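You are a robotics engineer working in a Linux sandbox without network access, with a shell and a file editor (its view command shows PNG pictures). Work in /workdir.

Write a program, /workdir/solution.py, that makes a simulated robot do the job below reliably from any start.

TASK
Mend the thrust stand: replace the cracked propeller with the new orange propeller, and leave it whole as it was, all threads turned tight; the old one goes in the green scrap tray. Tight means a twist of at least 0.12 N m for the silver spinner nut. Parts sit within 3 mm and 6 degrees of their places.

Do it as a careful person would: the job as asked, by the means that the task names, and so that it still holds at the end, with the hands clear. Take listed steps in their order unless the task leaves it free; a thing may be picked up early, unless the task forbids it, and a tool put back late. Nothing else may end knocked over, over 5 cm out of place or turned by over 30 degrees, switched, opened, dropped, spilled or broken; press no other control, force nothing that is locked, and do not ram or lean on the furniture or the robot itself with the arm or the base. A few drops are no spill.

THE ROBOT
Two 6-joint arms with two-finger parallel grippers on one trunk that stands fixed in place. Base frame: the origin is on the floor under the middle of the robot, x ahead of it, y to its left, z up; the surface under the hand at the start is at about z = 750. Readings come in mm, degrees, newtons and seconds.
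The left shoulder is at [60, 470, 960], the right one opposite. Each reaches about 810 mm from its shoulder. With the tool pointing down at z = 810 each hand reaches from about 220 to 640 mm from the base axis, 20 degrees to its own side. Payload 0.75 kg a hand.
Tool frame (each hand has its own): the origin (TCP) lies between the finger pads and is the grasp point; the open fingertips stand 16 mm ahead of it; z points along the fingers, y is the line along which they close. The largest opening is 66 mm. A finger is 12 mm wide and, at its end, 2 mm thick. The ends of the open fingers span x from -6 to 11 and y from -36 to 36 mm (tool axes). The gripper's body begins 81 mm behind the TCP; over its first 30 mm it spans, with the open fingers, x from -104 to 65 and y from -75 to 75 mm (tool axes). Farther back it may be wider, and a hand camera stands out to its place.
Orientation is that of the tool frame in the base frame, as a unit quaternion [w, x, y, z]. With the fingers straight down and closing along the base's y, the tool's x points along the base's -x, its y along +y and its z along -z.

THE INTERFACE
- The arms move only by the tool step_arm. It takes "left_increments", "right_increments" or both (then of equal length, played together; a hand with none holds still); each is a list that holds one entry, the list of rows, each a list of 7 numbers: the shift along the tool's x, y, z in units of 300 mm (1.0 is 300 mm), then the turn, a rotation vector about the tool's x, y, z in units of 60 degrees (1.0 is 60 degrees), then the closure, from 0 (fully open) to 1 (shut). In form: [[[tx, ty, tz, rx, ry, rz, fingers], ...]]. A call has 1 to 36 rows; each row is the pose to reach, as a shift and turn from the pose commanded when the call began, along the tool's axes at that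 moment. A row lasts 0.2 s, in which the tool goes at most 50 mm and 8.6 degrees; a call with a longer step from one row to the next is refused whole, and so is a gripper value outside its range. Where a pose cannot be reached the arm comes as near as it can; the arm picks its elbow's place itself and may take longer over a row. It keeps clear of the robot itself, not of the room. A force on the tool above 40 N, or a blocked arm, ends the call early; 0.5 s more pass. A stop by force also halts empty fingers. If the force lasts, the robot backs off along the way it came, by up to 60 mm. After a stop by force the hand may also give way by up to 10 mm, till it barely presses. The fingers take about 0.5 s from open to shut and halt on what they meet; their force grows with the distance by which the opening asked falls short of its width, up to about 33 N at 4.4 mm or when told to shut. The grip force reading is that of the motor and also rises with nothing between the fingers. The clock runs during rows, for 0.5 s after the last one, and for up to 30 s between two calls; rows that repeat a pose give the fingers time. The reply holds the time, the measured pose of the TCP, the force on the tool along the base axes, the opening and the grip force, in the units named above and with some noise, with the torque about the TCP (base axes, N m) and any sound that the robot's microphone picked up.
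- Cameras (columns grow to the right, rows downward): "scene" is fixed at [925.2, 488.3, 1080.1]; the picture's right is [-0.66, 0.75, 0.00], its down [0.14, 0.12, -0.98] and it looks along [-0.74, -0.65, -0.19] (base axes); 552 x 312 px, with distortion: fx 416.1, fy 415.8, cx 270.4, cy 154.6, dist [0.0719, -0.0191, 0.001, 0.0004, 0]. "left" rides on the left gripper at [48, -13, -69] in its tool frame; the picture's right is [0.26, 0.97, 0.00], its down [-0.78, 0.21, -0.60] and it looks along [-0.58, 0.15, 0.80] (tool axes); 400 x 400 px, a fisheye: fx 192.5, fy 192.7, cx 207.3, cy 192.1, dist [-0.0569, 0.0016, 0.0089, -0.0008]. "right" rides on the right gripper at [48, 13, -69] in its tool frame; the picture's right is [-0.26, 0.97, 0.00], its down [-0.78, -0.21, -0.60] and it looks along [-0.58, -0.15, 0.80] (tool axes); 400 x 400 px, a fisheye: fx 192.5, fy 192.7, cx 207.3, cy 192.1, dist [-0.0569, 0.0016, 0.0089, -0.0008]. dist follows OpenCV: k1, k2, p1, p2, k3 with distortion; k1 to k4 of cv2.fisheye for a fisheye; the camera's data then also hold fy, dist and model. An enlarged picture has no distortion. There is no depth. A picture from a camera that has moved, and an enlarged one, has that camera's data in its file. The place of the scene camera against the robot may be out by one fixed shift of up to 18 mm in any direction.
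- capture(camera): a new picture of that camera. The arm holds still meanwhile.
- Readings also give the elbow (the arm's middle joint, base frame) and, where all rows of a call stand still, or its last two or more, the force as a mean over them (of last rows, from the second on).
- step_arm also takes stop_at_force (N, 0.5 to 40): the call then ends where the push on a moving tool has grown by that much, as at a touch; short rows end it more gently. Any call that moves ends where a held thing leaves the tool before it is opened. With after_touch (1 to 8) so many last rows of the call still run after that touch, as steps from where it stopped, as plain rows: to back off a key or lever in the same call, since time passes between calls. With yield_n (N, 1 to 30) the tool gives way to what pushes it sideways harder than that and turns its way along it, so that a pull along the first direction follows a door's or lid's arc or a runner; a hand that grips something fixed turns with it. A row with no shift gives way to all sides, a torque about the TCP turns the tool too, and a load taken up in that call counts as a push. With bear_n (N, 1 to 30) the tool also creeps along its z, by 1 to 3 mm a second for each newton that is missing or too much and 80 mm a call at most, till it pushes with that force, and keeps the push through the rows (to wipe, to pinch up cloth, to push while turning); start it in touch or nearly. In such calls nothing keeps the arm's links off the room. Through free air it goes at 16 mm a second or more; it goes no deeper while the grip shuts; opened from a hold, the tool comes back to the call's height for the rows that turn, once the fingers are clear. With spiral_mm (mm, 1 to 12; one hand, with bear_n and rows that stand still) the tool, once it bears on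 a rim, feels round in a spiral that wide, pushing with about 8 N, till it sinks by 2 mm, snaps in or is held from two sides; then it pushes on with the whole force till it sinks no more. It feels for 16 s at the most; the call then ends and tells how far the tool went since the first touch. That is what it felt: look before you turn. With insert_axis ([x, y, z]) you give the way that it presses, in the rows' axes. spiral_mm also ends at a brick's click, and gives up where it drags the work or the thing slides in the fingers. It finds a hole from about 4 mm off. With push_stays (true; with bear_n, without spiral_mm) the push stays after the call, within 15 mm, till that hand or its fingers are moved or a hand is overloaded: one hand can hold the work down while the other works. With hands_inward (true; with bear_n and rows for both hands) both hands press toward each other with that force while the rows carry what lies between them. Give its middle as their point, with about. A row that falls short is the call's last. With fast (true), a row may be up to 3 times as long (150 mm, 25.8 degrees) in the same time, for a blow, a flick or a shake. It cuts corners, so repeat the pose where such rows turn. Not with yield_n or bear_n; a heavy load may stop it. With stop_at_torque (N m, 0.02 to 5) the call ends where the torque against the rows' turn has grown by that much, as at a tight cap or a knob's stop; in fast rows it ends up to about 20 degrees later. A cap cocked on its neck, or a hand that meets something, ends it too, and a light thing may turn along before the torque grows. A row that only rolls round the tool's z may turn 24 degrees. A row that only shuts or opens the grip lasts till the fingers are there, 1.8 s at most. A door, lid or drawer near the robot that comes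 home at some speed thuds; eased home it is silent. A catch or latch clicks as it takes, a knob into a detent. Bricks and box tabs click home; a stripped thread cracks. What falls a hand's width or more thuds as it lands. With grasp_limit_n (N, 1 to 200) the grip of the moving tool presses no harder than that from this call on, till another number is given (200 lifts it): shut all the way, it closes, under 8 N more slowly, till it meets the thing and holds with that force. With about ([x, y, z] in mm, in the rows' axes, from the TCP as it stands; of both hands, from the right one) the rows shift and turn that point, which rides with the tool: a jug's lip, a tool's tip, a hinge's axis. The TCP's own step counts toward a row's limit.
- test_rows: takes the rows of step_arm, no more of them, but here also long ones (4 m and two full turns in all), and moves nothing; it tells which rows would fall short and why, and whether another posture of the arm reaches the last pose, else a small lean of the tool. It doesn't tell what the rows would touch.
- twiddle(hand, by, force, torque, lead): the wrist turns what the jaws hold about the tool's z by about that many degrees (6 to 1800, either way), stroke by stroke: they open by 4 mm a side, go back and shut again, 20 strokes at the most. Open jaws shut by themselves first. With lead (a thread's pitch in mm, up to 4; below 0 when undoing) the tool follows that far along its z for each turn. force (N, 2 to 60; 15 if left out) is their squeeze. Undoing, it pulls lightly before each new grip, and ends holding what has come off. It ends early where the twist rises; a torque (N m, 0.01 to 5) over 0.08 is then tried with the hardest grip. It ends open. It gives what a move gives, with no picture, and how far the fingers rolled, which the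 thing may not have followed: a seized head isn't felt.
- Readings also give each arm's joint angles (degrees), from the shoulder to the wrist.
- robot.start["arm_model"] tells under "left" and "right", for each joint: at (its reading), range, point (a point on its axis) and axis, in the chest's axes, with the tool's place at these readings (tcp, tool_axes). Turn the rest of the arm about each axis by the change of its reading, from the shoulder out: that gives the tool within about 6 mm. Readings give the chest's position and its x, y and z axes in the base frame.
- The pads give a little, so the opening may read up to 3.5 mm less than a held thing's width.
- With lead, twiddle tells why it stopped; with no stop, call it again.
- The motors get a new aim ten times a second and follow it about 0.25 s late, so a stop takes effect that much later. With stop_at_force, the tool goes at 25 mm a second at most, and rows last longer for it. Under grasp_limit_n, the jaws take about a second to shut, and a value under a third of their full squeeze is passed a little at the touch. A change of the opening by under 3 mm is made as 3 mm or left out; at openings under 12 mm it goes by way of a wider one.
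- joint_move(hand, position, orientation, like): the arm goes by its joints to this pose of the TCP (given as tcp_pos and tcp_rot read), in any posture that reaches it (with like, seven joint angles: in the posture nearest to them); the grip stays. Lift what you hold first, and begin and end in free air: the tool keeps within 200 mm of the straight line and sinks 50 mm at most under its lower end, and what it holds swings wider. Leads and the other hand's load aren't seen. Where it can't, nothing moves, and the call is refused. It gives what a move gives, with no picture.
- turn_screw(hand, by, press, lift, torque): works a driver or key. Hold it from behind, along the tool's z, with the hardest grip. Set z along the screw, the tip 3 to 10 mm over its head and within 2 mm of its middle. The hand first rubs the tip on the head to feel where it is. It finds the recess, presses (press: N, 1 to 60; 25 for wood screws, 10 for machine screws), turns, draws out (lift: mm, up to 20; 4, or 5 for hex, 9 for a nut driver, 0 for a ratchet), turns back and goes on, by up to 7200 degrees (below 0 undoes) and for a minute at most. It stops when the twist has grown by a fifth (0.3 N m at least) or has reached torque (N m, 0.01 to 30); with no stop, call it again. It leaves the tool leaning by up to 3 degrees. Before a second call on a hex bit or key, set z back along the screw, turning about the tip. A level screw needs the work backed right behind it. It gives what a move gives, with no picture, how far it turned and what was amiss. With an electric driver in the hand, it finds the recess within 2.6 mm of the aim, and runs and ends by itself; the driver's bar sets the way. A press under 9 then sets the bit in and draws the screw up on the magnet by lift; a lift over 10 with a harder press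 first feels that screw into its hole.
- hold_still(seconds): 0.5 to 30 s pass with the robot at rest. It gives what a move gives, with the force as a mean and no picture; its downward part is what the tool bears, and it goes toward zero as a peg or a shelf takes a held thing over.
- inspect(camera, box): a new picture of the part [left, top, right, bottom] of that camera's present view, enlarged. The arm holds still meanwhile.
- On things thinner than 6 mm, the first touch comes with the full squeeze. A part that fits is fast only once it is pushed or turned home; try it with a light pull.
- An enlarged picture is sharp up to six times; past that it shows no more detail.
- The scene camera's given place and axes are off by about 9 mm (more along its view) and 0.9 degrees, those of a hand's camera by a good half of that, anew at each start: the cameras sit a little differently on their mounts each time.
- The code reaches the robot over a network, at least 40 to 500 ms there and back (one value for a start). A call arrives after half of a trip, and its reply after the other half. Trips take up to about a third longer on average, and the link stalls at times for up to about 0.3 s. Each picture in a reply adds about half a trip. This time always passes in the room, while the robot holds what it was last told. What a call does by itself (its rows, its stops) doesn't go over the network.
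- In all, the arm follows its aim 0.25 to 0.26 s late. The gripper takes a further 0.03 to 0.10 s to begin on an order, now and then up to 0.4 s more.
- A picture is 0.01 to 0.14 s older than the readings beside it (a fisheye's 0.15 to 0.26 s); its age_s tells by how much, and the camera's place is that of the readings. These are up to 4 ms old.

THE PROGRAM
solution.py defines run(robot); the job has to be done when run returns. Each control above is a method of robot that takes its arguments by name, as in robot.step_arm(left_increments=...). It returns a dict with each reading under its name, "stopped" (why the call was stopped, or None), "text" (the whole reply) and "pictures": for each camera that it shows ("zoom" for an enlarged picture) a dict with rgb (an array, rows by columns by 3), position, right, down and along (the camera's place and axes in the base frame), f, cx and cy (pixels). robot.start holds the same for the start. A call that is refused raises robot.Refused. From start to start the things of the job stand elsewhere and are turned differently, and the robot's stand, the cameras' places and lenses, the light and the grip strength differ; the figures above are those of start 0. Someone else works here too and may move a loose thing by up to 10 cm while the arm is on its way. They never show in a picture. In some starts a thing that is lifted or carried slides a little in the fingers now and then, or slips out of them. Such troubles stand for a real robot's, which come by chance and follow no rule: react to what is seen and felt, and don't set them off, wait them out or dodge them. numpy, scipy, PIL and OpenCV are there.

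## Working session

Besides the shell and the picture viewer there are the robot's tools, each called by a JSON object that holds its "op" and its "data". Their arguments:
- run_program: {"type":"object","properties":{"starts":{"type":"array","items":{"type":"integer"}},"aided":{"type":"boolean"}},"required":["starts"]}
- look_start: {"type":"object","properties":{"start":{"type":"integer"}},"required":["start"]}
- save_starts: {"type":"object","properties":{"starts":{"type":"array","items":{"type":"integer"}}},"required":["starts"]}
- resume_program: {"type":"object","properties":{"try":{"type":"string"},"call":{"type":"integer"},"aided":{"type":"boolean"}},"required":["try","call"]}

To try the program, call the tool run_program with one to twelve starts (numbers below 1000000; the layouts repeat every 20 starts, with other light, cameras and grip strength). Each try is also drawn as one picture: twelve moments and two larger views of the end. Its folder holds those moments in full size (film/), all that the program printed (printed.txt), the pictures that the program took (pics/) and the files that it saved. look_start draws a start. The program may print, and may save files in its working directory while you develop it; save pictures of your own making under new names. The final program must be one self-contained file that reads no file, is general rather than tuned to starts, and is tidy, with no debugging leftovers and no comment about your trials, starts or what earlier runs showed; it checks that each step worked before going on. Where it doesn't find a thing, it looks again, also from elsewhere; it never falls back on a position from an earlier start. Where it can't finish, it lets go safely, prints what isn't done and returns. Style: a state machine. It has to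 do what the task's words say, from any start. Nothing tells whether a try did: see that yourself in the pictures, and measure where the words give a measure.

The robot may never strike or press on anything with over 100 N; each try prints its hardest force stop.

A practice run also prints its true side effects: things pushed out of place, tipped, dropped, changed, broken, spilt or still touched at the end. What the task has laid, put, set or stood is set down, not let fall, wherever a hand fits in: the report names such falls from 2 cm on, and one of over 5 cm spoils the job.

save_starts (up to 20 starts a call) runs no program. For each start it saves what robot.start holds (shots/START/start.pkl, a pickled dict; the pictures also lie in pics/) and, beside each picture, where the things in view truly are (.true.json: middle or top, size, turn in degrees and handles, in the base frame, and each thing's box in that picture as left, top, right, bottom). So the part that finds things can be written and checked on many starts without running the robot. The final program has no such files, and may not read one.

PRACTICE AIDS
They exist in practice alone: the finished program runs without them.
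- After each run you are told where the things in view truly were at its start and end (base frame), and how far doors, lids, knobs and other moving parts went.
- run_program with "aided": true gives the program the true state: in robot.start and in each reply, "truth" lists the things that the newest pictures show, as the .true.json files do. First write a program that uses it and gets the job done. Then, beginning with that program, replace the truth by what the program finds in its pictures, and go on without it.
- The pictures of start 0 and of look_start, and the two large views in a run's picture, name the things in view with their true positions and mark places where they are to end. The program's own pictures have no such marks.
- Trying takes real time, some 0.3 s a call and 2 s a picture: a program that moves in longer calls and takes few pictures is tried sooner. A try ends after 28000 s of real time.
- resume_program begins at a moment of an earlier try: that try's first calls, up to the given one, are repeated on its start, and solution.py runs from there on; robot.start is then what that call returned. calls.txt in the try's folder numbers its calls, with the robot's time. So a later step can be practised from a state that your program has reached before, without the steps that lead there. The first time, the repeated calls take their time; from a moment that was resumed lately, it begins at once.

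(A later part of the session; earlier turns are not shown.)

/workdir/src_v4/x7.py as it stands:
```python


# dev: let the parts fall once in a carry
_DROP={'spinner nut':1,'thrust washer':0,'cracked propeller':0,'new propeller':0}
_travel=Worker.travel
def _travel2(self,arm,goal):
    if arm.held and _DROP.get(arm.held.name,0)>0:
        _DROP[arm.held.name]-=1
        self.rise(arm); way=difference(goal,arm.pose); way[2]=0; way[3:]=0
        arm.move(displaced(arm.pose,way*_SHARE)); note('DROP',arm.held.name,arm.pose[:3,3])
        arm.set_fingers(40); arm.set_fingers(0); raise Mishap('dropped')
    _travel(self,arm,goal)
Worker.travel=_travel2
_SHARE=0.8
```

```bash
cd /workdir; cat src/e_bench.py; cat src/dev.py
```

```text
# ---------------------------------------------------------------- what is where

ALL_ROUND = range(0, 360, 15)


class Part:
    """A part, its place (stand, peg, bench, tray, hand or lost) and its pose.

    On the stand and in a hand the pose is in their frame, elsewhere in the base frame.
    """

    def __init__(self, name, kind, place, pose):
        self.name, self.kind, self.place, self.pose = name, kind, place, pose
        self.footprint = (BLADE_SPAN, 11) if kind == "propeller" else (12, 12)
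        self.yaws = (0, 180) if kind == "propeller" else ALL_ROUND

    def turned_all_ways(self, pose):
        return [pose @ turn(Z * yaw) for yaw in self.yaws]


def tilt_of(pose):
    return lean_of(pose[:3, 2])


def level(pose, z):
    """The upright pose at this height that has the same place and heading."""
    return shift(pose[0, 3], pose[1, 3], z) @ turn(Z * heading(pose[:3, 0]))


def spot_of(kind, pose):
    """The level pose on which a part rests."""
    return pose @ inverse(tilted(kind, tilt_of(pose)))


def within(pose, half, point):
    """Whether a point lies over a level box."""
    return (np.abs(apply(inverse(pose), point)[:2]) < half).all()


def lies_in_tray(tray, propeller):
    tips = apply(inverse(tray) @ propeller, [-BLADE_SPAN * X, BLADE_SPAN * X])
    return (np.abs(tips[:, :2]) < np.add(TRAY_HALF, (2, -4))).all() and tips[:, 2].max() < TRAY_FLOOR + 10


def box_corners(pose, half, top):
    return apply(pose, [(x * half[0], y * half[1], z) for x in (-1, 1) for y in (-1, 1) for z in (0, top)])


def surroundings(kind, pose, radius):
    """The corners of the space that a part takes up if it is up to radius from this pose."""
    corners = box_corners(pose, (10, 10), HEIGHT[kind])
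    return np.vstack([corners + (x, y, 0) for x in (-radius, radius) for y in (-radius, radius)])


def distances(pose):
    """A pose in the camera's frame, and the same somewhat nearer and farther."""
    return [shift(*pose[:3, 3] * share) @ pose for share in np.linspace(-0.09, 0.09, 7)]


def fit_part(view, kind, pose, radius, tilt=0.5):
    """The best fit of a part within radius of a pose, if enough of its edges show. A propeller may lean."""
    shape, expected = OUTLINES[kind], inverse(view.pose) @ pose
    pixels = radius * view.focal[0] / length(expected[:3, 3])
    poses = [near @ turn((*lean, 0)) for near in distances(expected) for lean in grid(tilt * 1.5, 8.0)]
    starts = search(view, poses, shape, max(pixels, 8), max(pixels / 20, 2), 6)
    fits = [fit(view, start, shape, (10, 10, 10, tilt, tilt, 0.01), (8, 6, 4, 3, 3)) for start in [*starts, expected]]
    seen, share, count = max(fits, key=lambda result: result[1] * (result[2] > 25))
    note("fit_part", kind, tilt, share, count, untwist(inverse(expected) @ seen))
    if share > SHARE_NEEDED[kind] and count > 25:
        return view.pose @ seen
    return fit_part(view, kind, pose, radius, 12) if kind == "propeller" and tilt < 12 else None


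def fit_resting(view, kind, spots, radius, tilts, yaws, share_needed):
    """The best fit of a part that rests within radius of one of these level poses, at one of the tilts and yaws."""
    to_view, fits = inverse(view.pose), []
    scan = scanner(view, int(radius * view.focal[0] / length(spots[0][:3, 3] - view.pose[:3, 3])))
    for tilt in tilts:
        shape = placed_shape(tilted(kind, tilt), kind)
        poses = [spot @ shift(z=z) @ turn(Z * yaw) for spot in spots for z in (-7, 0, 7)
                 for yaw in (yaws if tilt else (0,))]
        scans = [scan(to_view @ pose, shape) for pose in poses]
        for index in np.argsort([-score for score, _ in scans])[:5]:
            middle = apply(poses[index], Z * 10)
            slid = view.on_level(view.pixels(middle) + scans[index][1], middle[2])[0] - middle
            pose, share, count = fit(view, to_view @ shift(*slid) @ poses[index], shape,
                                     (10, 10, 1.5, 0.1, 0.1, 10 if tilt else 0.01), (6, 4, 3, 3, 2))
            fits.append((share * (count > 25), view.pose @ pose, tilt))
    share, spot, tilt = max(fits, key=lambda result: result[0])
    note("fit_resting", kind, share, tilt, untwist(spot), keep=(view, kind, spots, radius, tilts))
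    return level(spot, spot[2, 3]) @ tilted(kind, tilt) if share > share_needed else None


class Bench:
    """Keeps track of the things by the hand cameras."""

    def __init__(self):
        self.stand = self.tray = self.peg = None
        self.nut = Part("spinner nut", "nut", "stand", seated("nut"))
        self.washer = Part("thrust washer", "washer", "stand", seated("washer"))
        self.old = Part("cracked propeller", "propeller", "stand", None)
        self.new = Part("new propeller", "propeller", "peg", None)
        self.parts = (self.nut, self.washer, self.old, self.new)
        self.far = np.inf
        self.cluttered = []

    def pose_of(self, part):
        return self.stand @ part.pose if part.place == "stand" else part.pose

    def obstacles(self, but):
        """The things that a hand has to keep clear of, as boxes (pose, half sizes, height)."""
        boxes = [(self.stand, PLATE_HALF, PLATE_TOP), (self.stand, (20, 50), 82), (self.stand, (12, 12), 135),
                 (self.peg, PEG_HALF, PEG_SEAT - 3), (shift(z=BENCH_Z), (TRUNK_FRONT, 900), 150),
                 (shift(self.far + 335, 0, BENCH_Z), (300, 900), 210)]
        for side in (-1, 1):
            boxes += [(self.tray @ shift(x=side * TRAY_HALF[0]), (3, TRAY_HALF[1]), TRAY_RIM),
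                      (self.tray @ shift(y=side * TRAY_HALF[1]), (TRAY_HALF[0], 3), TRAY_RIM)]
        boxes += [(self.pose_of(part), part.footprint, HEIGHT[part.kind]) for part in self.parts
                  if part is not but and part.place not in ("hand", "lost")]
        return boxes + [(shift(*point), (15, 15), 30) for point in self.cluttered]

    def see_stand(self, arm, glimpse=False):
        """Fit the stand to a picture. Its tilt and height correct the arm; the rest places the stand.

        With glimpse it is enough that the little that shows of it is still in its place.
        """
        shape = stand_shape({part.kind: part.pose for part in self.parts if part.place == "stand"})
        points = np.vstack([box_corners(self.stand, PLATE_HALF, PLATE_TOP), apply(self.stand, [Z * 130])])
        for roughly in (False, True) if arm.oriented else (True,):
            view = arm.look(points, 25 if roughly else 8)
            expected = inverse(view.pose) @ self.stand
            if roughly:
                poses = [pose @ turn(Z * yaw) for pose in distances(expected) for yaw in (-6, -3, 0, 3, 6)]
                pose = search(view, poses, plate_outline, 60, 3)[0]
                pose = fit(view, pose, plate_outline, (10, 10, 10, 5, 5, 5), (8, 6, 4, 3))[0]
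                tilts = [shift(z=PLATE_TOP) @ turn((*tilt, 0)) @ shift(z=-PLATE_TOP) for tilt in grid(4, 0.4)]
                pose = pick(view, pose, tilts, shape, 1.5)
                pose, share, count = fit(view, pose, shape, (10, 10, 10, 5, 5, 5), (4, 3, 2, 2))
            else:
                pose = search(view, [expected @ turn(Z * yaw) for yaw in (-3, 0, 3)], shape, 24, 2)[0]
                pose, share, count = fit(view, pose, shape, (10, 10, 3, 1, 1, 5), (6, 4, 3, 2, 2))
            seen = view.pose @ pose
            stand = level(seen @ shift(z=SHAFT_TOP), BENCH_Z)
            note("see_stand", arm.side, roughly, share, count, "tilt", turn_of(seen)[:2], "z", seen[2, 3], "moved", difference(stand, self.stand)[[0, 1, 5]])
            if share > 0.6 and count > 55 and lean_of(seen[:3, 2]) < (3 if arm.oriented else 10):
                arm.learn_errors(stand @ inverse(pose))
                self.stand, arm.oriented = stand, True
                return True
            if glimpse and share > 0.7 and count > 20 and length(difference(stand, self.stand)[:2]) < 5:
                return True
        return False

    def place_stand(self, arm, pose):
        """Correct the arm that has just seen the stand, so that it sees it at this pose."""
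        arm.learn_errors(pose @ inverse(self.stand) @ arm.pose @ arm.mount)
        self.stand = pose

    def floor_under(self, point):
        """The height at which a loose part rests at a point."""
        for pose, half, top in ((self.stand, PLATE_HALF, PLATE_TOP), (self.tray, TRAY_HALF, TRAY_FLOOR)):
            if within(pose, half, point):
                return BENCH_Z + top
        return BENCH_Z

    def identify(self, arm, part, spot):
        """A part's pose, if it rests in any way near a level pose."""
        view, kind = arm.look(surroundings(part.kind, spot, 22), 2), part.kind
        if kind == "propeller":
            seen = fit_part(view, kind, spot, 20)
        else:
            floors = sorted({self.floor_under(point) for point in box_corners(spot, (12, 12), 0)})
            seen = fit_resting(view, kind, [level(spot, floor) for floor in floors], 22, RESTING_TILTS[kind],
                               range(0, 360, 12), 0.69)
        if seen is None:
            return None
        eye, found = view.pose[:3, 3], (seen if kind == "propeller" else spot_of(kind, seen))[:3, 3]
        floor = BENCH_Z + PEG_SEAT if part.place == "peg" else self.floor_under(found)
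        if abs(floor - found[2]) > (25 if kind == "propeller" else 14):
            return None
        seen = shift(*(found - eye) * (floor - found[2]) / (found[2] - eye[2])) @ seen
        if kind == "propeller":
            return level(along_blades(arm.look(), seen), floor)
        if kind == "washer" and tilt_of(seen) > 1:
            blue = coloured(view, apply(seen, Z * WAIST[kind]) + square(5, 1.0), blueness)[0]
            return seen if blue.mean() > 0.4 else None
        return seen

    def see_part(self, arm, part, radius):
        """Fit a part that is near its known place. Off the stand, a small miss in height corrects the arm."""
        pose, kind = self.pose_of(part), part.kind
        view, tilt, spot = arm.look(surroundings(kind, pose, radius), 2), tilt_of(pose), spot_of(kind, pose)
        if tilt > 1:
            seen = fit_resting(view, kind, [spot], radius, [tilt], range(-24, 25, 8), 0.5)
        else:
            seen = fit_part(view, kind, pose, radius)
        if seen is None:
            return None
        if kind == "propeller":
            seen = along_blades(arm.look(), seen)
        if part.place != "stand":
            found = seen @ inverse(tilted(kind, tilt))
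            z = spot[2, 3] if abs(found[2, 3] - spot[2, 3]) < 9 else found[2, 3]
            arm.learn_errors(shift(z=z - found[2, 3]) @ view.pose)
            part.pose = level(found, z) @ tilted(kind, tilt)
        return seen

    def see_held(self, arm):
        """Fit the part in the fingers; it is expected to lean as it did when they shut on it."""
        part = arm.held
        if not arm.grips(part.kind):
            return False
        expected = arm.pose @ frame(arm.gripped[:3, :3], part.pose[:3, 3])
        view = arm.look(surroundings(part.kind, expected, 6), 2)
        view.screens = view.screens[:1]
        seen = fit_part(view, part.kind, expected, 8, 1.5)
        if seen is None:
            return False
        if part.kind == "propeller":
            whole = arm.look()
            whole.screens = whole.screens[:1]
            seen = along_blades(whole, seen)
        part.pose = inverse(arm.pose) @ seen
        note("held", part.pose[:3, 3], "slid", untwist(inverse(arm.gripped) @ part.pose))
        return True


# ---------------------------------------------------------------- how to hold a hand
# A hold is the hand's pose in the frame of a part that the ends of its fingers grip.

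TRAVEL_Z = BENCH_Z + 166
PART_OPENING, TIGHT_OPENING = 44.0, 33.0
LEANS = (0, 5, 10, 15, 20, 25, 30, 35, 40)
TIPPING_LEAN = 37.0
HAND = np.array([corner for side in (-1, 1) for rise in (0, 20, 45, 70)
                 for corner in (finger_corners(TIGHT_OPENING, side, rise)[k] for k in (0, 4))]
                + [(x, y, -81) for x in np.linspace(-104, 65, 7) for y in np.linspace(-75, 75, 7)]
                + [(x, y, -52) for x in (30, 70) for y in (-35, 0, 35)])


def pointing(bearing, lean):
    """Fingers down, with the camera's side of the hand toward a bearing and the hand leaning that way."""
    return turn(Z * (bearing - 180)) @ DOWN @ turn(Y * -lean)


def top_hold(kind, bearing, lean=0):
    """A hold from above. The nut lies on the axis that the wrist rolls about."""
    height, off_axis = (6.0, 0.0) if kind == "nut" else (4.8, TIP_X)
    return shift(z=height + 4 * np.sin(np.radians(lean))) @ pointing(bearing, lean) @ shift(-off_axis, 0, 3 - TIP_Z)


def side_hold(kind, lean, roll):
    """A hold on a tilted part's waist, with the hand that many degrees off the part's axis."""
    return shift(z=WAIST[kind]) @ pointing(180, lean) @ turn(Z * roll) @ shift(-TIP_X, 0, 3.5 - TIP_Z)


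def low_hold(kind, tilt, bearing):
    """A hold from above that reaches so far down that the fingers may close on a tilted part from any side."""
    middle = (HEIGHT[kind] / 2 - WAIST[kind]) * np.sin(np.radians(tilt))
    return inverse(tilted(kind, tilt)) @ shift(middle, 0, 3.5) @ pointing(bearing, 0) @ shift(-TIP_X, 0, -TIP_Z)


def resting(kind, hold):
    """How a part is put down from a hold: upright, or as near upright as the hand can lean, or on its side."""
    lean = lean_of(-hold[:3, 2])
    if lean < 45:
        return np.eye(4)
    return tilted(kind, lean - TIPPING_LEAN if lean < 85 else 90) @ turn(Z * -heading(hold[:3, 2]))


def clearance(points, boxes):
    """How near sets of points (sets x points x 3) come to any of the boxes."""
    nearest = np.inf
    for pose, half, top in boxes:
        local = apply(inverse(pose), points)
        outside = np.concatenate([np.abs(local[..., :2]) - half, local[..., 2:] - top], -1)
        nearest = np.minimum(nearest, length(np.maximum(outside, 0)).min(-1))
    return nearest


def room_for(hands, boxes):
    """How near a hand with its fingers at the tight opening comes to any of the boxes, at each of several poses."""
    return clearance(HAND @ hands[:, :3, :3].transpose(0, 2, 1) + hands[:, None, :3, 3], boxes)


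def awkwardness(arm, hands, boxes):
    """What each of several poses of a hand costs, by wrist, reach and room; infinite where it won't do."""
    hands = np.array(hands)
    roll = np.abs(wrapped(heading(hands[:, :3, 0].T) - heading((arm.chain.shoulder - hands[:, :3, 3]).T)))
    reach, bend, room = arm.spare_reach(shift(z=40) @ hands), arm.chain.wrist_bend(hands), room_for(hands, boxes)
    costs = roll / 10 + np.maximum(20 - reach, 0) + 2 * np.maximum(28 - room, 0) + np.maximum(35 - bend, 0)
    return np.where((roll < 100) & (reach > 6) & (room > 1) & (bend > 15) & (bend < 95), costs, np.inf)


def within_reach(arm, pose):
    """The pose, drawn toward the shoulder as far as the arm needs."""
    toward = turn(Z * arm.shoulder_bearing(pose[:3, 3]))[:3, 0]
    poses = np.array([shift(*toward * drawn) @ pose for drawn in range(400)])
    return poses[np.argmax(arm.spare_reach(poses) > 4)]


def viewpoint(arm, point, distance, across=None):
    """The most upright pose in which the hand's camera is that far over a point, clear of the fingers.

    With across, the fingers close along that heading.
    """
    bearing = arm.shoulder_bearing(point)
    roll = 0 if across is None else wrapped(bearing - across - 90, 180)
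    from_point = turn(Z * roll) @ shift(*(distance * (0.1 * X - Z) - arm.mount[:3, 3]))
    poses = [shift(*point) @ pointing(bearing, lean) @ from_point for lean in LEANS]
    return within_reach(arm, next((pose for pose in poses if arm.spare_reach(pose) > 10), poses[-1]))


def raised(arm, pose):
    """The pose, lifted till the fingers pass over all that is on the stand."""
    return within_reach(arm, shift(z=TRAVEL_Z - pose[2, 3]) @ pose)


# ---- development only
import pickle as _pickle, traceback as _tb
_OUT=[]
_KEPT=[]; _KEEP=False
def note(*a,keep=None):
    if keep is not None and _KEEP: _KEPT.append((len(_OUT),keep,list(keep[0].screens)))
    _OUT.append(' '.join(np.array2string(x,precision=2,suppress_small=True,max_line_width=250) if isinstance(x,np.ndarray) else '%.2f'%x if isinstance(x,(float,np.floating)) else str(x) for x in a))
_SHORT={'new orange propeller':'new','blue thrust washer':'washer','silver spinner nut':'nut','cracked propeller':'old','thrust stand':'stand','propeller peg':'peg','green scrap tray':'tray'}
class _Rec:
    def __init__(s,r):
        s._r=r; s.start=r.start; s.Refused=r.Refused; s.calls=[]; s.old={}; s._t(r.start)
    def _t(s,rep):
        tr={_SHORT[t['name']]:(*[int(c) for c in t['centre']],int(t['yaw']),t['tilt']) for t in rep.get('truth') or [] if 'centre' in t and t['name'] in _SHORT}
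        ch={k:v for k,v in tr.items() if s.old.get(k)!=v}; s.old.update(tr)
        if ch: note('    T#%d'%len(s.calls),*[f'{k}:{v}' for k,v in ch.items()])
    def __getattr__(s,n):
        def f(**k):
            try: rep=getattr(s._r,n)(**k)
            except s.Refused as e:
                s.calls.append((n,k,('refused',str(e)))); note('REFUSED',n,str(e)); raise
            s.calls.append((n,k,rep)); s._t(rep)
            extra=[l for l in rep['text'].split('\n') if not any(w in l.split(':')[0] for w in ('time_s','mean force','_tcp_','_force','_torque','_opening','_joint angles','_elbow','joints allow','chest ','times; it has','taken','truth'))]
            if n=='step_arm' and (extra or rep.get('stopped')):
                h='left' if 'left_increments' in k else 'right'
                note('!#%d'%len(s.calls),rep.get('stopped'),extra,rep.get(h+'_tcp_pos'),'F',rep.get(h+'_force'),'open',rep.get(h+'_opening'))
            if rep.get('pictures') and n!='step_arm': note('    #%d'%len(s.calls),n,k.get('camera'))
            return rep
        return f
_main=run
def run(robot):
    r=_Rec(robot)
    try: _main(r)
    except Exception:
        note(_tb.format_exc()); print(_tb.format_exc()[-300:])
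    finally:
        _pickle.dump((r.start,r.calls),open('log.pkl','wb')); open('notes.txt','w').write('\n'.join(_OUT)+'\n')
```

```bash
cd /workdir; cat v.sh; grep -n "=====\|MISHAP\|T#\|turn " runs/032_start100/notes.txt | cut -c1-170 | head -70; cat src/x7.py; sed -n 1,30p src/a_geom.py; grep -n "class Mishap" -A12 src/*.py
```

```text
#!/bin/bash
# brief view of a run's notes
grep -v "    #\|settle\|slide\|T#\|^see_stand\|^match\|^fit_part\|  turn\|^held\|^GOAL" runs/$1/notes.txt | cut -c1-${2:-130}
1:    T#0 new:(374, 177, 772, -27, 0) washer:(425, 30, 848, -90, 0) nut:(425, 30, 867, -90, 0) old:(425, 30, 839, -90, 0) peg:(374, 177, 763, -117, 0) stand:(425, 30, 806
2:===== survey
46:===== unscrew
53:    T#50 nut:(425, 30, 868, -128, 0)
54:  turn -329.90 -329.09 torque 0.11 [ 3.5 -4.   0.9] 21.10 103.73
58:    T#54 nut:(425, 30, 868, -129, 0)
59:    T#55 washer:(424, 30, 848, -91, 0) nut:(424, 30, 869, -172, 0) old:(424, 30, 839, -91, 0) stand:(424, 30, 806, -91, 0)
60:  turn -329.97 -329.50 torque 0.11 [ 4.1 -6.7  1.1] 21.30 104.46
73:    T#68 nut:(424, 30, 869, -173, 0)
74:    T#69 nut:(424, 30, 869, 152, 0)
75:  turn -329.99 -329.62 torque 0.06 [ 1.3 -0.6  0.4] 22.40 105.20
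82:    T#77 nut:(424, 30, 870, 123, 0)
83:  turn -329.95 -329.67 torque 0.12 [-6.6  7.5 -0.3] 22.70 105.93
91:    T#86 nut:(424, 30, 871, 95, 0)
92:  turn -329.96 -329.47 torque 0.12 [ 1.2 -1.5  0.8] 21.30 106.66
101:    T#96 nut:(424, 30, 872, 53, 0)
102:  turn -330.18 -329.53 torque 0.14 [-7.2  9.9 -0.5] 21.30 107.39
108:    T#103 nut:(424, 30, 874, 22, 1)
109:  turn -329.90 -329.44 torque 0.10 [-5.9  8.3 -0.8] 22.70 108.00
110:    T#104 nut:(424, 30, 872, 22, 0)
125:    T#118 nut:(423, 30, 872, 24, 0)
126:    T#119 nut:(423, 31, 875, 148, 1)
127:  turn -123.68 -123.34 torque 0.10 [-0.8  0.3 -0.1] 22.60 108.00
128:    T#120 washer:(424, 30, 848, -97, 0) nut:(403, 87, 782, 9, 102) old:(423, 30, 839, -97, 0)
130:===== park_nut
132:    T#121 nut:(401, 89, 782, 33, 90)
140:    T#129 washer:(423, 30, 848, -97, 0)
141:MISHAP park_nut the fingers missed the spinner nut
142:===== recover
155:===== park_nut
174:MISHAP park_nut the fingers missed the spinner nut
175:===== recover
188:===== park_nut
203:MISHAP park_nut the fingers missed the spinner nut
204:===== recover
217:===== park_nut
232:MISHAP park_nut the fingers missed the spinner nut
233:===== recover
246:===== park_nut
261:    T#249 washer:(424, 30, 848, -97, 0)
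262:MISHAP park_nut the fingers missed the spinner nut
263:===== recover
276:===== park_nut
283:    T#270 old:(424, 30, 839, -97, 0)
284:MISHAP park_nut the fingers missed the spinner nut
285:===== recover
298:===== park_nut
311:MISHAP park_nut the fingers missed the spinner nut
312:===== recover
325:===== park_nut
334:MISHAP park_nut the fingers missed the spinner nut
335:===== recover
348:===== park_nut
360:MISHAP park_nut the fingers missed the spinner nut
361:===== recover
374:===== park_nut
384:MISHAP park_nut the fingers missed the spinner nut
385:===== recover
398:===== park_nut
407:MISHAP park_nut the fingers missed the spinner nut
408:===== recover
421:===== park_nut
429:MISHAP park_nut the fingers missed the spinner nut
430:===== recover
443:===== park_nut
453:MISHAP park_nut the fingers missed the spinner nut
454:===== recover
467:===== park_nut
476:MISHAP park_nut the fingers missed the spinner nut
477:===== recover


# dev: let the parts fall once in a carry
_DROP={'spinner nut':[1],'thrust washer':[1],'cracked propeller':[1],'new propeller':[1]}
_N={}
_travel=Worker.travel
def _travel2(self,arm,goal):
    if arm.held:
        n=_N[arm.held.name]=_N.get(arm.held.name,0)+1
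    if arm.held and n in _DROP[arm.held.name]:
        self.rise(arm); way=difference(goal,arm.pose); way[2]=0; way[3:]=0
        p=(arm.pose[:3,3]+way[:3]*_SHARE)
        arm.move(within_reach(arm,shift(*p)@pointing(arm.shoulder_bearing(p),-_TILT)))
        note('DROP',arm.held.name,arm.pose[:3,3])
        arm.closure=0.3; arm.move(displaced(arm.pose,way*0.25)); arm.set_fingers(0); raise Mishap('dropped')
    _travel(self,arm,goal)
Worker.travel=_travel2
_SHARE=0.6; _TILT=3
"""Mend the thrust stand: swap the cracked propeller for the new one.

Lengths are in mm and angles in degrees. Poses are 4 x 4 matrices. The arms'
readings are off by some millimetres and degrees, so each arm corrects them from
what its hand camera sees: first its own fingers, then the stand, whose shape is
fitted to the edges in the picture. The job itself is the state machine in Job.
"""
from collections import namedtuple
from contextlib import suppress

import cv2
import numpy as np
from scipy.optimize import least_squares
from scipy.spatial.transform import Rotation

X, Y, Z = np.eye(3)


class Mishap(Exception):
    """A step did not work. It may if it is begun again, or if the job goes back to the state named in retry.

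    weight tells how much of the job's patience it uses up.
    """

    def __init__(self, what, retry=None, weight=1):
        super().__init__(what)
        self.retry, self.weight = retry, weight


# ---------------------------------------------------------------- geometry
src/a_geom.py:19:class Mishap(Exception):
src/a_geom.py-20-    """A step did not work. It may if it is begun again, or if the job goes back to the state named in retry.
src/a_geom.py-21-
src/a_geom.py-22-    weight tells how much of the job's patience it uses up.
src/a_geom.py-23-    """
src/a_geom.py-24-
src/a_geom.py-25-    def __init__(self, what, retry=None, weight=1):
src/a_geom.py-26-        super().__init__(what)
src/a_geom.py-27-        self.retry, self.weight = retry, weight
src/a_geom.py-28-
src/a_geom.py-29-
src/a_geom.py-30-# ---------------------------------------------------------------- geometry
src/a_geom.py-31-
```

```bash
cd /workdir; for d in runs/029_* runs/030_* runs/031_* runs/032_*; do echo -n "$d: "; grep "^BLADES" $d/notes.txt | awk '{printf "%s ", $NF}' ; grep "^SEAT" $d/notes.txt | head -1 | awk '{printf " seat %s", $NF}'; grep "^ON SHAFT new" $d/notes.txt | awk '{printf " onshaft %s", $NF}'; grep -o "new:([^)]*)" $d/notes.txt | tail -1 | awk '{printf " %s", $0}';  grep -o "stand:([^)]*)" $d/notes.txt | tail -1 | awk '{printf " %s", $0}'; grep -o "old:([^)]*)" $d/notes.txt | head -1 | awk '{printf " %s", $0}'; grep -o "stand:([^)]*)" $d/notes.txt | head -1 | awk '{printf " %s", $0}'; echo; done
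```

```text
runs/029_start1: 90.] -90.34]  seat ] onshaft -86.82] new:(325, 30, 839, -90, 0) stand:(325, 30, 806, -90, 0) old:(325, 30, 839, -90, 0) stand:(325, 30, 806, -90, 0)
runs/029_start10: -90.36] -90.17]  seat -90.16] onshaft -91.57] new:(325, 80, 839, -90, 0) stand:(325, 80, 806, -90, 0) old:(325, 80, 839, -90, 0) stand:(325, 80, 806, -90, 0)
runs/029_start16: 89.84] -89.88]  seat -89.92] onshaft -90.22] new:(375, -70, 839, -90, 0) stand:(375, -70, 806, -90, 0) old:(375, -70, 839, -90, 0) stand:(375, -70, 806, -90, 0)
runs/029_start17: 89.74] -90.01]  seat -90.21] onshaft -87.23] new:(375, 80, 839, -90, 0) stand:(375, 80, 806, -90, 0) old:(375, 80, 839, -90, 0) stand:(375, 80, 806, -90, 0)
runs/029_start18: -90.18] -91.67]  seat -90.28] onshaft -90.02] new:(375, 80, 839, -92, 0) stand:(375, 80, 806, -90, 0) old:(375, 80, 839, -90, 0) stand:(375, 80, 806, -90, 0)
runs/029_start4: 89.75] -90.62]  seat -90.39] onshaft -88.98] new:(425, 30, 839, -90, 0) stand:(425, 30, 806, -90, 0) old:(425, 30, 839, -90, 0) stand:(425, 30, 806, -90, 0)
runs/030_start23: 89.92] -89.66]  seat -89.69] onshaft -89.56] new:(325, 30, 839, -90, 0) stand:(325, 30, 806, -90, 0) old:(325, 30, 839, -90, 0) stand:(325, 30, 806, -90, 0)
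runs/030_start28: -89.97] -89.25]  seat -89.57] onshaft -88.06] new:(325, -20, 839, -89, 0) stand:(325, -20, 806, -90, 0) old:(325, -20, 839, -90, 0) stand:(325, -20, 806, -90, 0)
runs/030_start29: -90.48] -90.66]  seat -91.26] onshaft -89.94] new:(375, -20, 839, -91, 0) stand:(374, -20, 806, -90, 0) old:(375, -20, 839, -90, 0) stand:(375, -20, 806, -90, 0)
runs/030_start31: -88.56] -88.27]  seat -88.57] onshaft -86.64] new:(376, -22, 839, -90, 0) stand:(376, -21, 806, -91, 0) old:(375, -20, 839, -90, 0) stand:(375, -20, 806, -90, 0)
runs/030_start34: -94.27] -94.46]  seat -93.67] onshaft -94.94] new:(327, 32, 839, -92, 0) stand:(327, 32, 806, -88, 0) old:(325, 30, 839, -90, 0) stand:(325, 30, 806, -90, 0)
runs/030_start39: 89.67] -90.24]  seat ] onshaft -89.46] new:(325, 30, 839, -90, 0) stand:(325, 30, 806, -90, 0) old:(325, 30, 839, -90, 0) stand:(325, 30, 806, -90, 0)
runs/030_start47: 89.46] -90.51]  seat -90.44] onshaft -90.76] new:(325, 30, 839, -91, 0) stand:(325, 30, 806, -90, 0) old:(325, 30, 839, -90, 0) stand:(325, 30, 806, -90, 0)
runs/030_start52: 89.82] -92.46]  seat -90.52] onshaft -92.18] new:(424, -70, 839, -93, 0) stand:(425, -70, 806, -90, 0) old:(425, -70, 839, -90, 0) stand:(425, -70, 806, -90, 0)
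runs/031_start36: 89.86] -90.26]  seat -89.29] onshaft -89.81] new:(375, -70, 839, -90, 0) stand:(375, -70, 806, -90, 0) old:(375, -70, 839, -90, 0) stand:(375, -70, 806, -90, 0)
runs/031_start52: 89.7] -91.01]  seat -90.06] onshaft -90.85] new:(424, -70, 839, -91, 0) stand:(424, -70, 806, -90, 0) old:(425, -70, 839, -90, 0) stand:(425, -70, 806, -90, 0)
runs/031_start53: -89.63] -90.04]  seat -90.06] onshaft -88.33] new:(425, 130, 839, -90, 0) stand:(425, 130, 806, -90, 0) old:(425, 130, 839, -90, 0) stand:(425, 130, 806, -90, 0)
runs/031_start72: 89.52] -90.35]  seat -90.38] onshaft -90.94] new:(425, -70, 839, -91, 0) stand:(425, -70, 806, -90, 0) old:(425, -70, 839, -90, 0) stand:(425, -70, 806, -90, 0)
runs/032_start100: 89.65]  new:(374, 177, 772, -27, 0) stand:(424, 30, 806, -91, 0) old:(425, 30, 839, -90, 0) stand:(425, 30, 806, -90, 0)
runs/032_start101: 90.01] -89.86]  seat -89.57] onshaft -86.71] new:(325, 30, 839, -90, 0) stand:(325, 30, 806, -90, 0) old:(325, 30, 839, -90, 0) stand:(325, 30, 806, -90, 0)
runs/032_start102: -90.5] -89.98]  seat -89.98] onshaft -89.62] new:(325, -21, 839, -90, 0) stand:(325, -20, 806, -90, 0) old:(325, -20, 839, -90, 0) stand:(325, -20, 806, -90, 0)
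runs/032_start103: 89.94] -88.89]  seat ] onshaft -89.62] new:(325, 30, 839, -89, 0) stand:(325, 30, 806, -90, 0) old:(325, 30, 839, -90, 0) stand:(325, 30, 806, -90, 0)
runs/032_start104: 89.8] -90.29]  seat -90.28] onshaft -88.61] new:(424, 30, 839, -90, 0) stand:(425, 30, 806, -90, 0) old:(425, 30, 839, -90, 0) stand:(425, 30, 806, -90, 0)
runs/032_start105: -90.56] -90.41]  seat -89.91] onshaft -90.79] new:(375, -21, 839, -91, 0) stand:(375, -20, 806, -90, 0) old:(375, -20, 839, -90, 0) stand:(375, -20, 806, -90, 0)
runs/032_start106: 90.15] -89.65]  seat -89.63] onshaft -88.14] new:(325, 80, 839, -90, 0) stand:(325, 80, 806, -90, 0) old:(325, 80, 839, -90, 0) stand:(325, 80, 806, -90, 0)
runs/032_start107: 88.97] -94.58]  seat -91.28] onshaft -93.57] new:(326, 31, 839, -93, 0) stand:(326, 31, 806, -89, 0) old:(325, 30, 839, -90, 0) stand:(325, 30, 806, -90, 0)
runs/032_start108: -89.97] -88.87]  seat -88.83] onshaft -87.97] new:(328, -23, 839, -92, 0) stand:(327, -23, 806, -93, 0) old:(325, -20, 839, -90, 0) stand:(325, -20, 806, -90, 0)
runs/032_start109: -89.08] -89.64]  seat -89.37] onshaft -88.43] new:(375, -21, 839, -90, 0) stand:(375, -20, 806, -90, 0) old:(375, -20, 839, -90, 0) stand:(375, -20, 806, -90, 0)
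runs/032_start110: -90.22] -88.93]  seat -89.16] onshaft -90.21] new:(325, 80, 839, -89, 0) stand:(325, 80, 806, -90, 0) old:(325, 80, 839, -90, 0) stand:(325, 80, 806, -90, 0)
runs/032_start111: -86.8] -86.03]  seat -86.14] onshaft -85.45] new:(375, -20, 839, -86, 0) stand:(375, -20, 806, -90, 0) old:(375, -20, 839, -90, 0) stand:(375, -20, 806, -90, 0)
```

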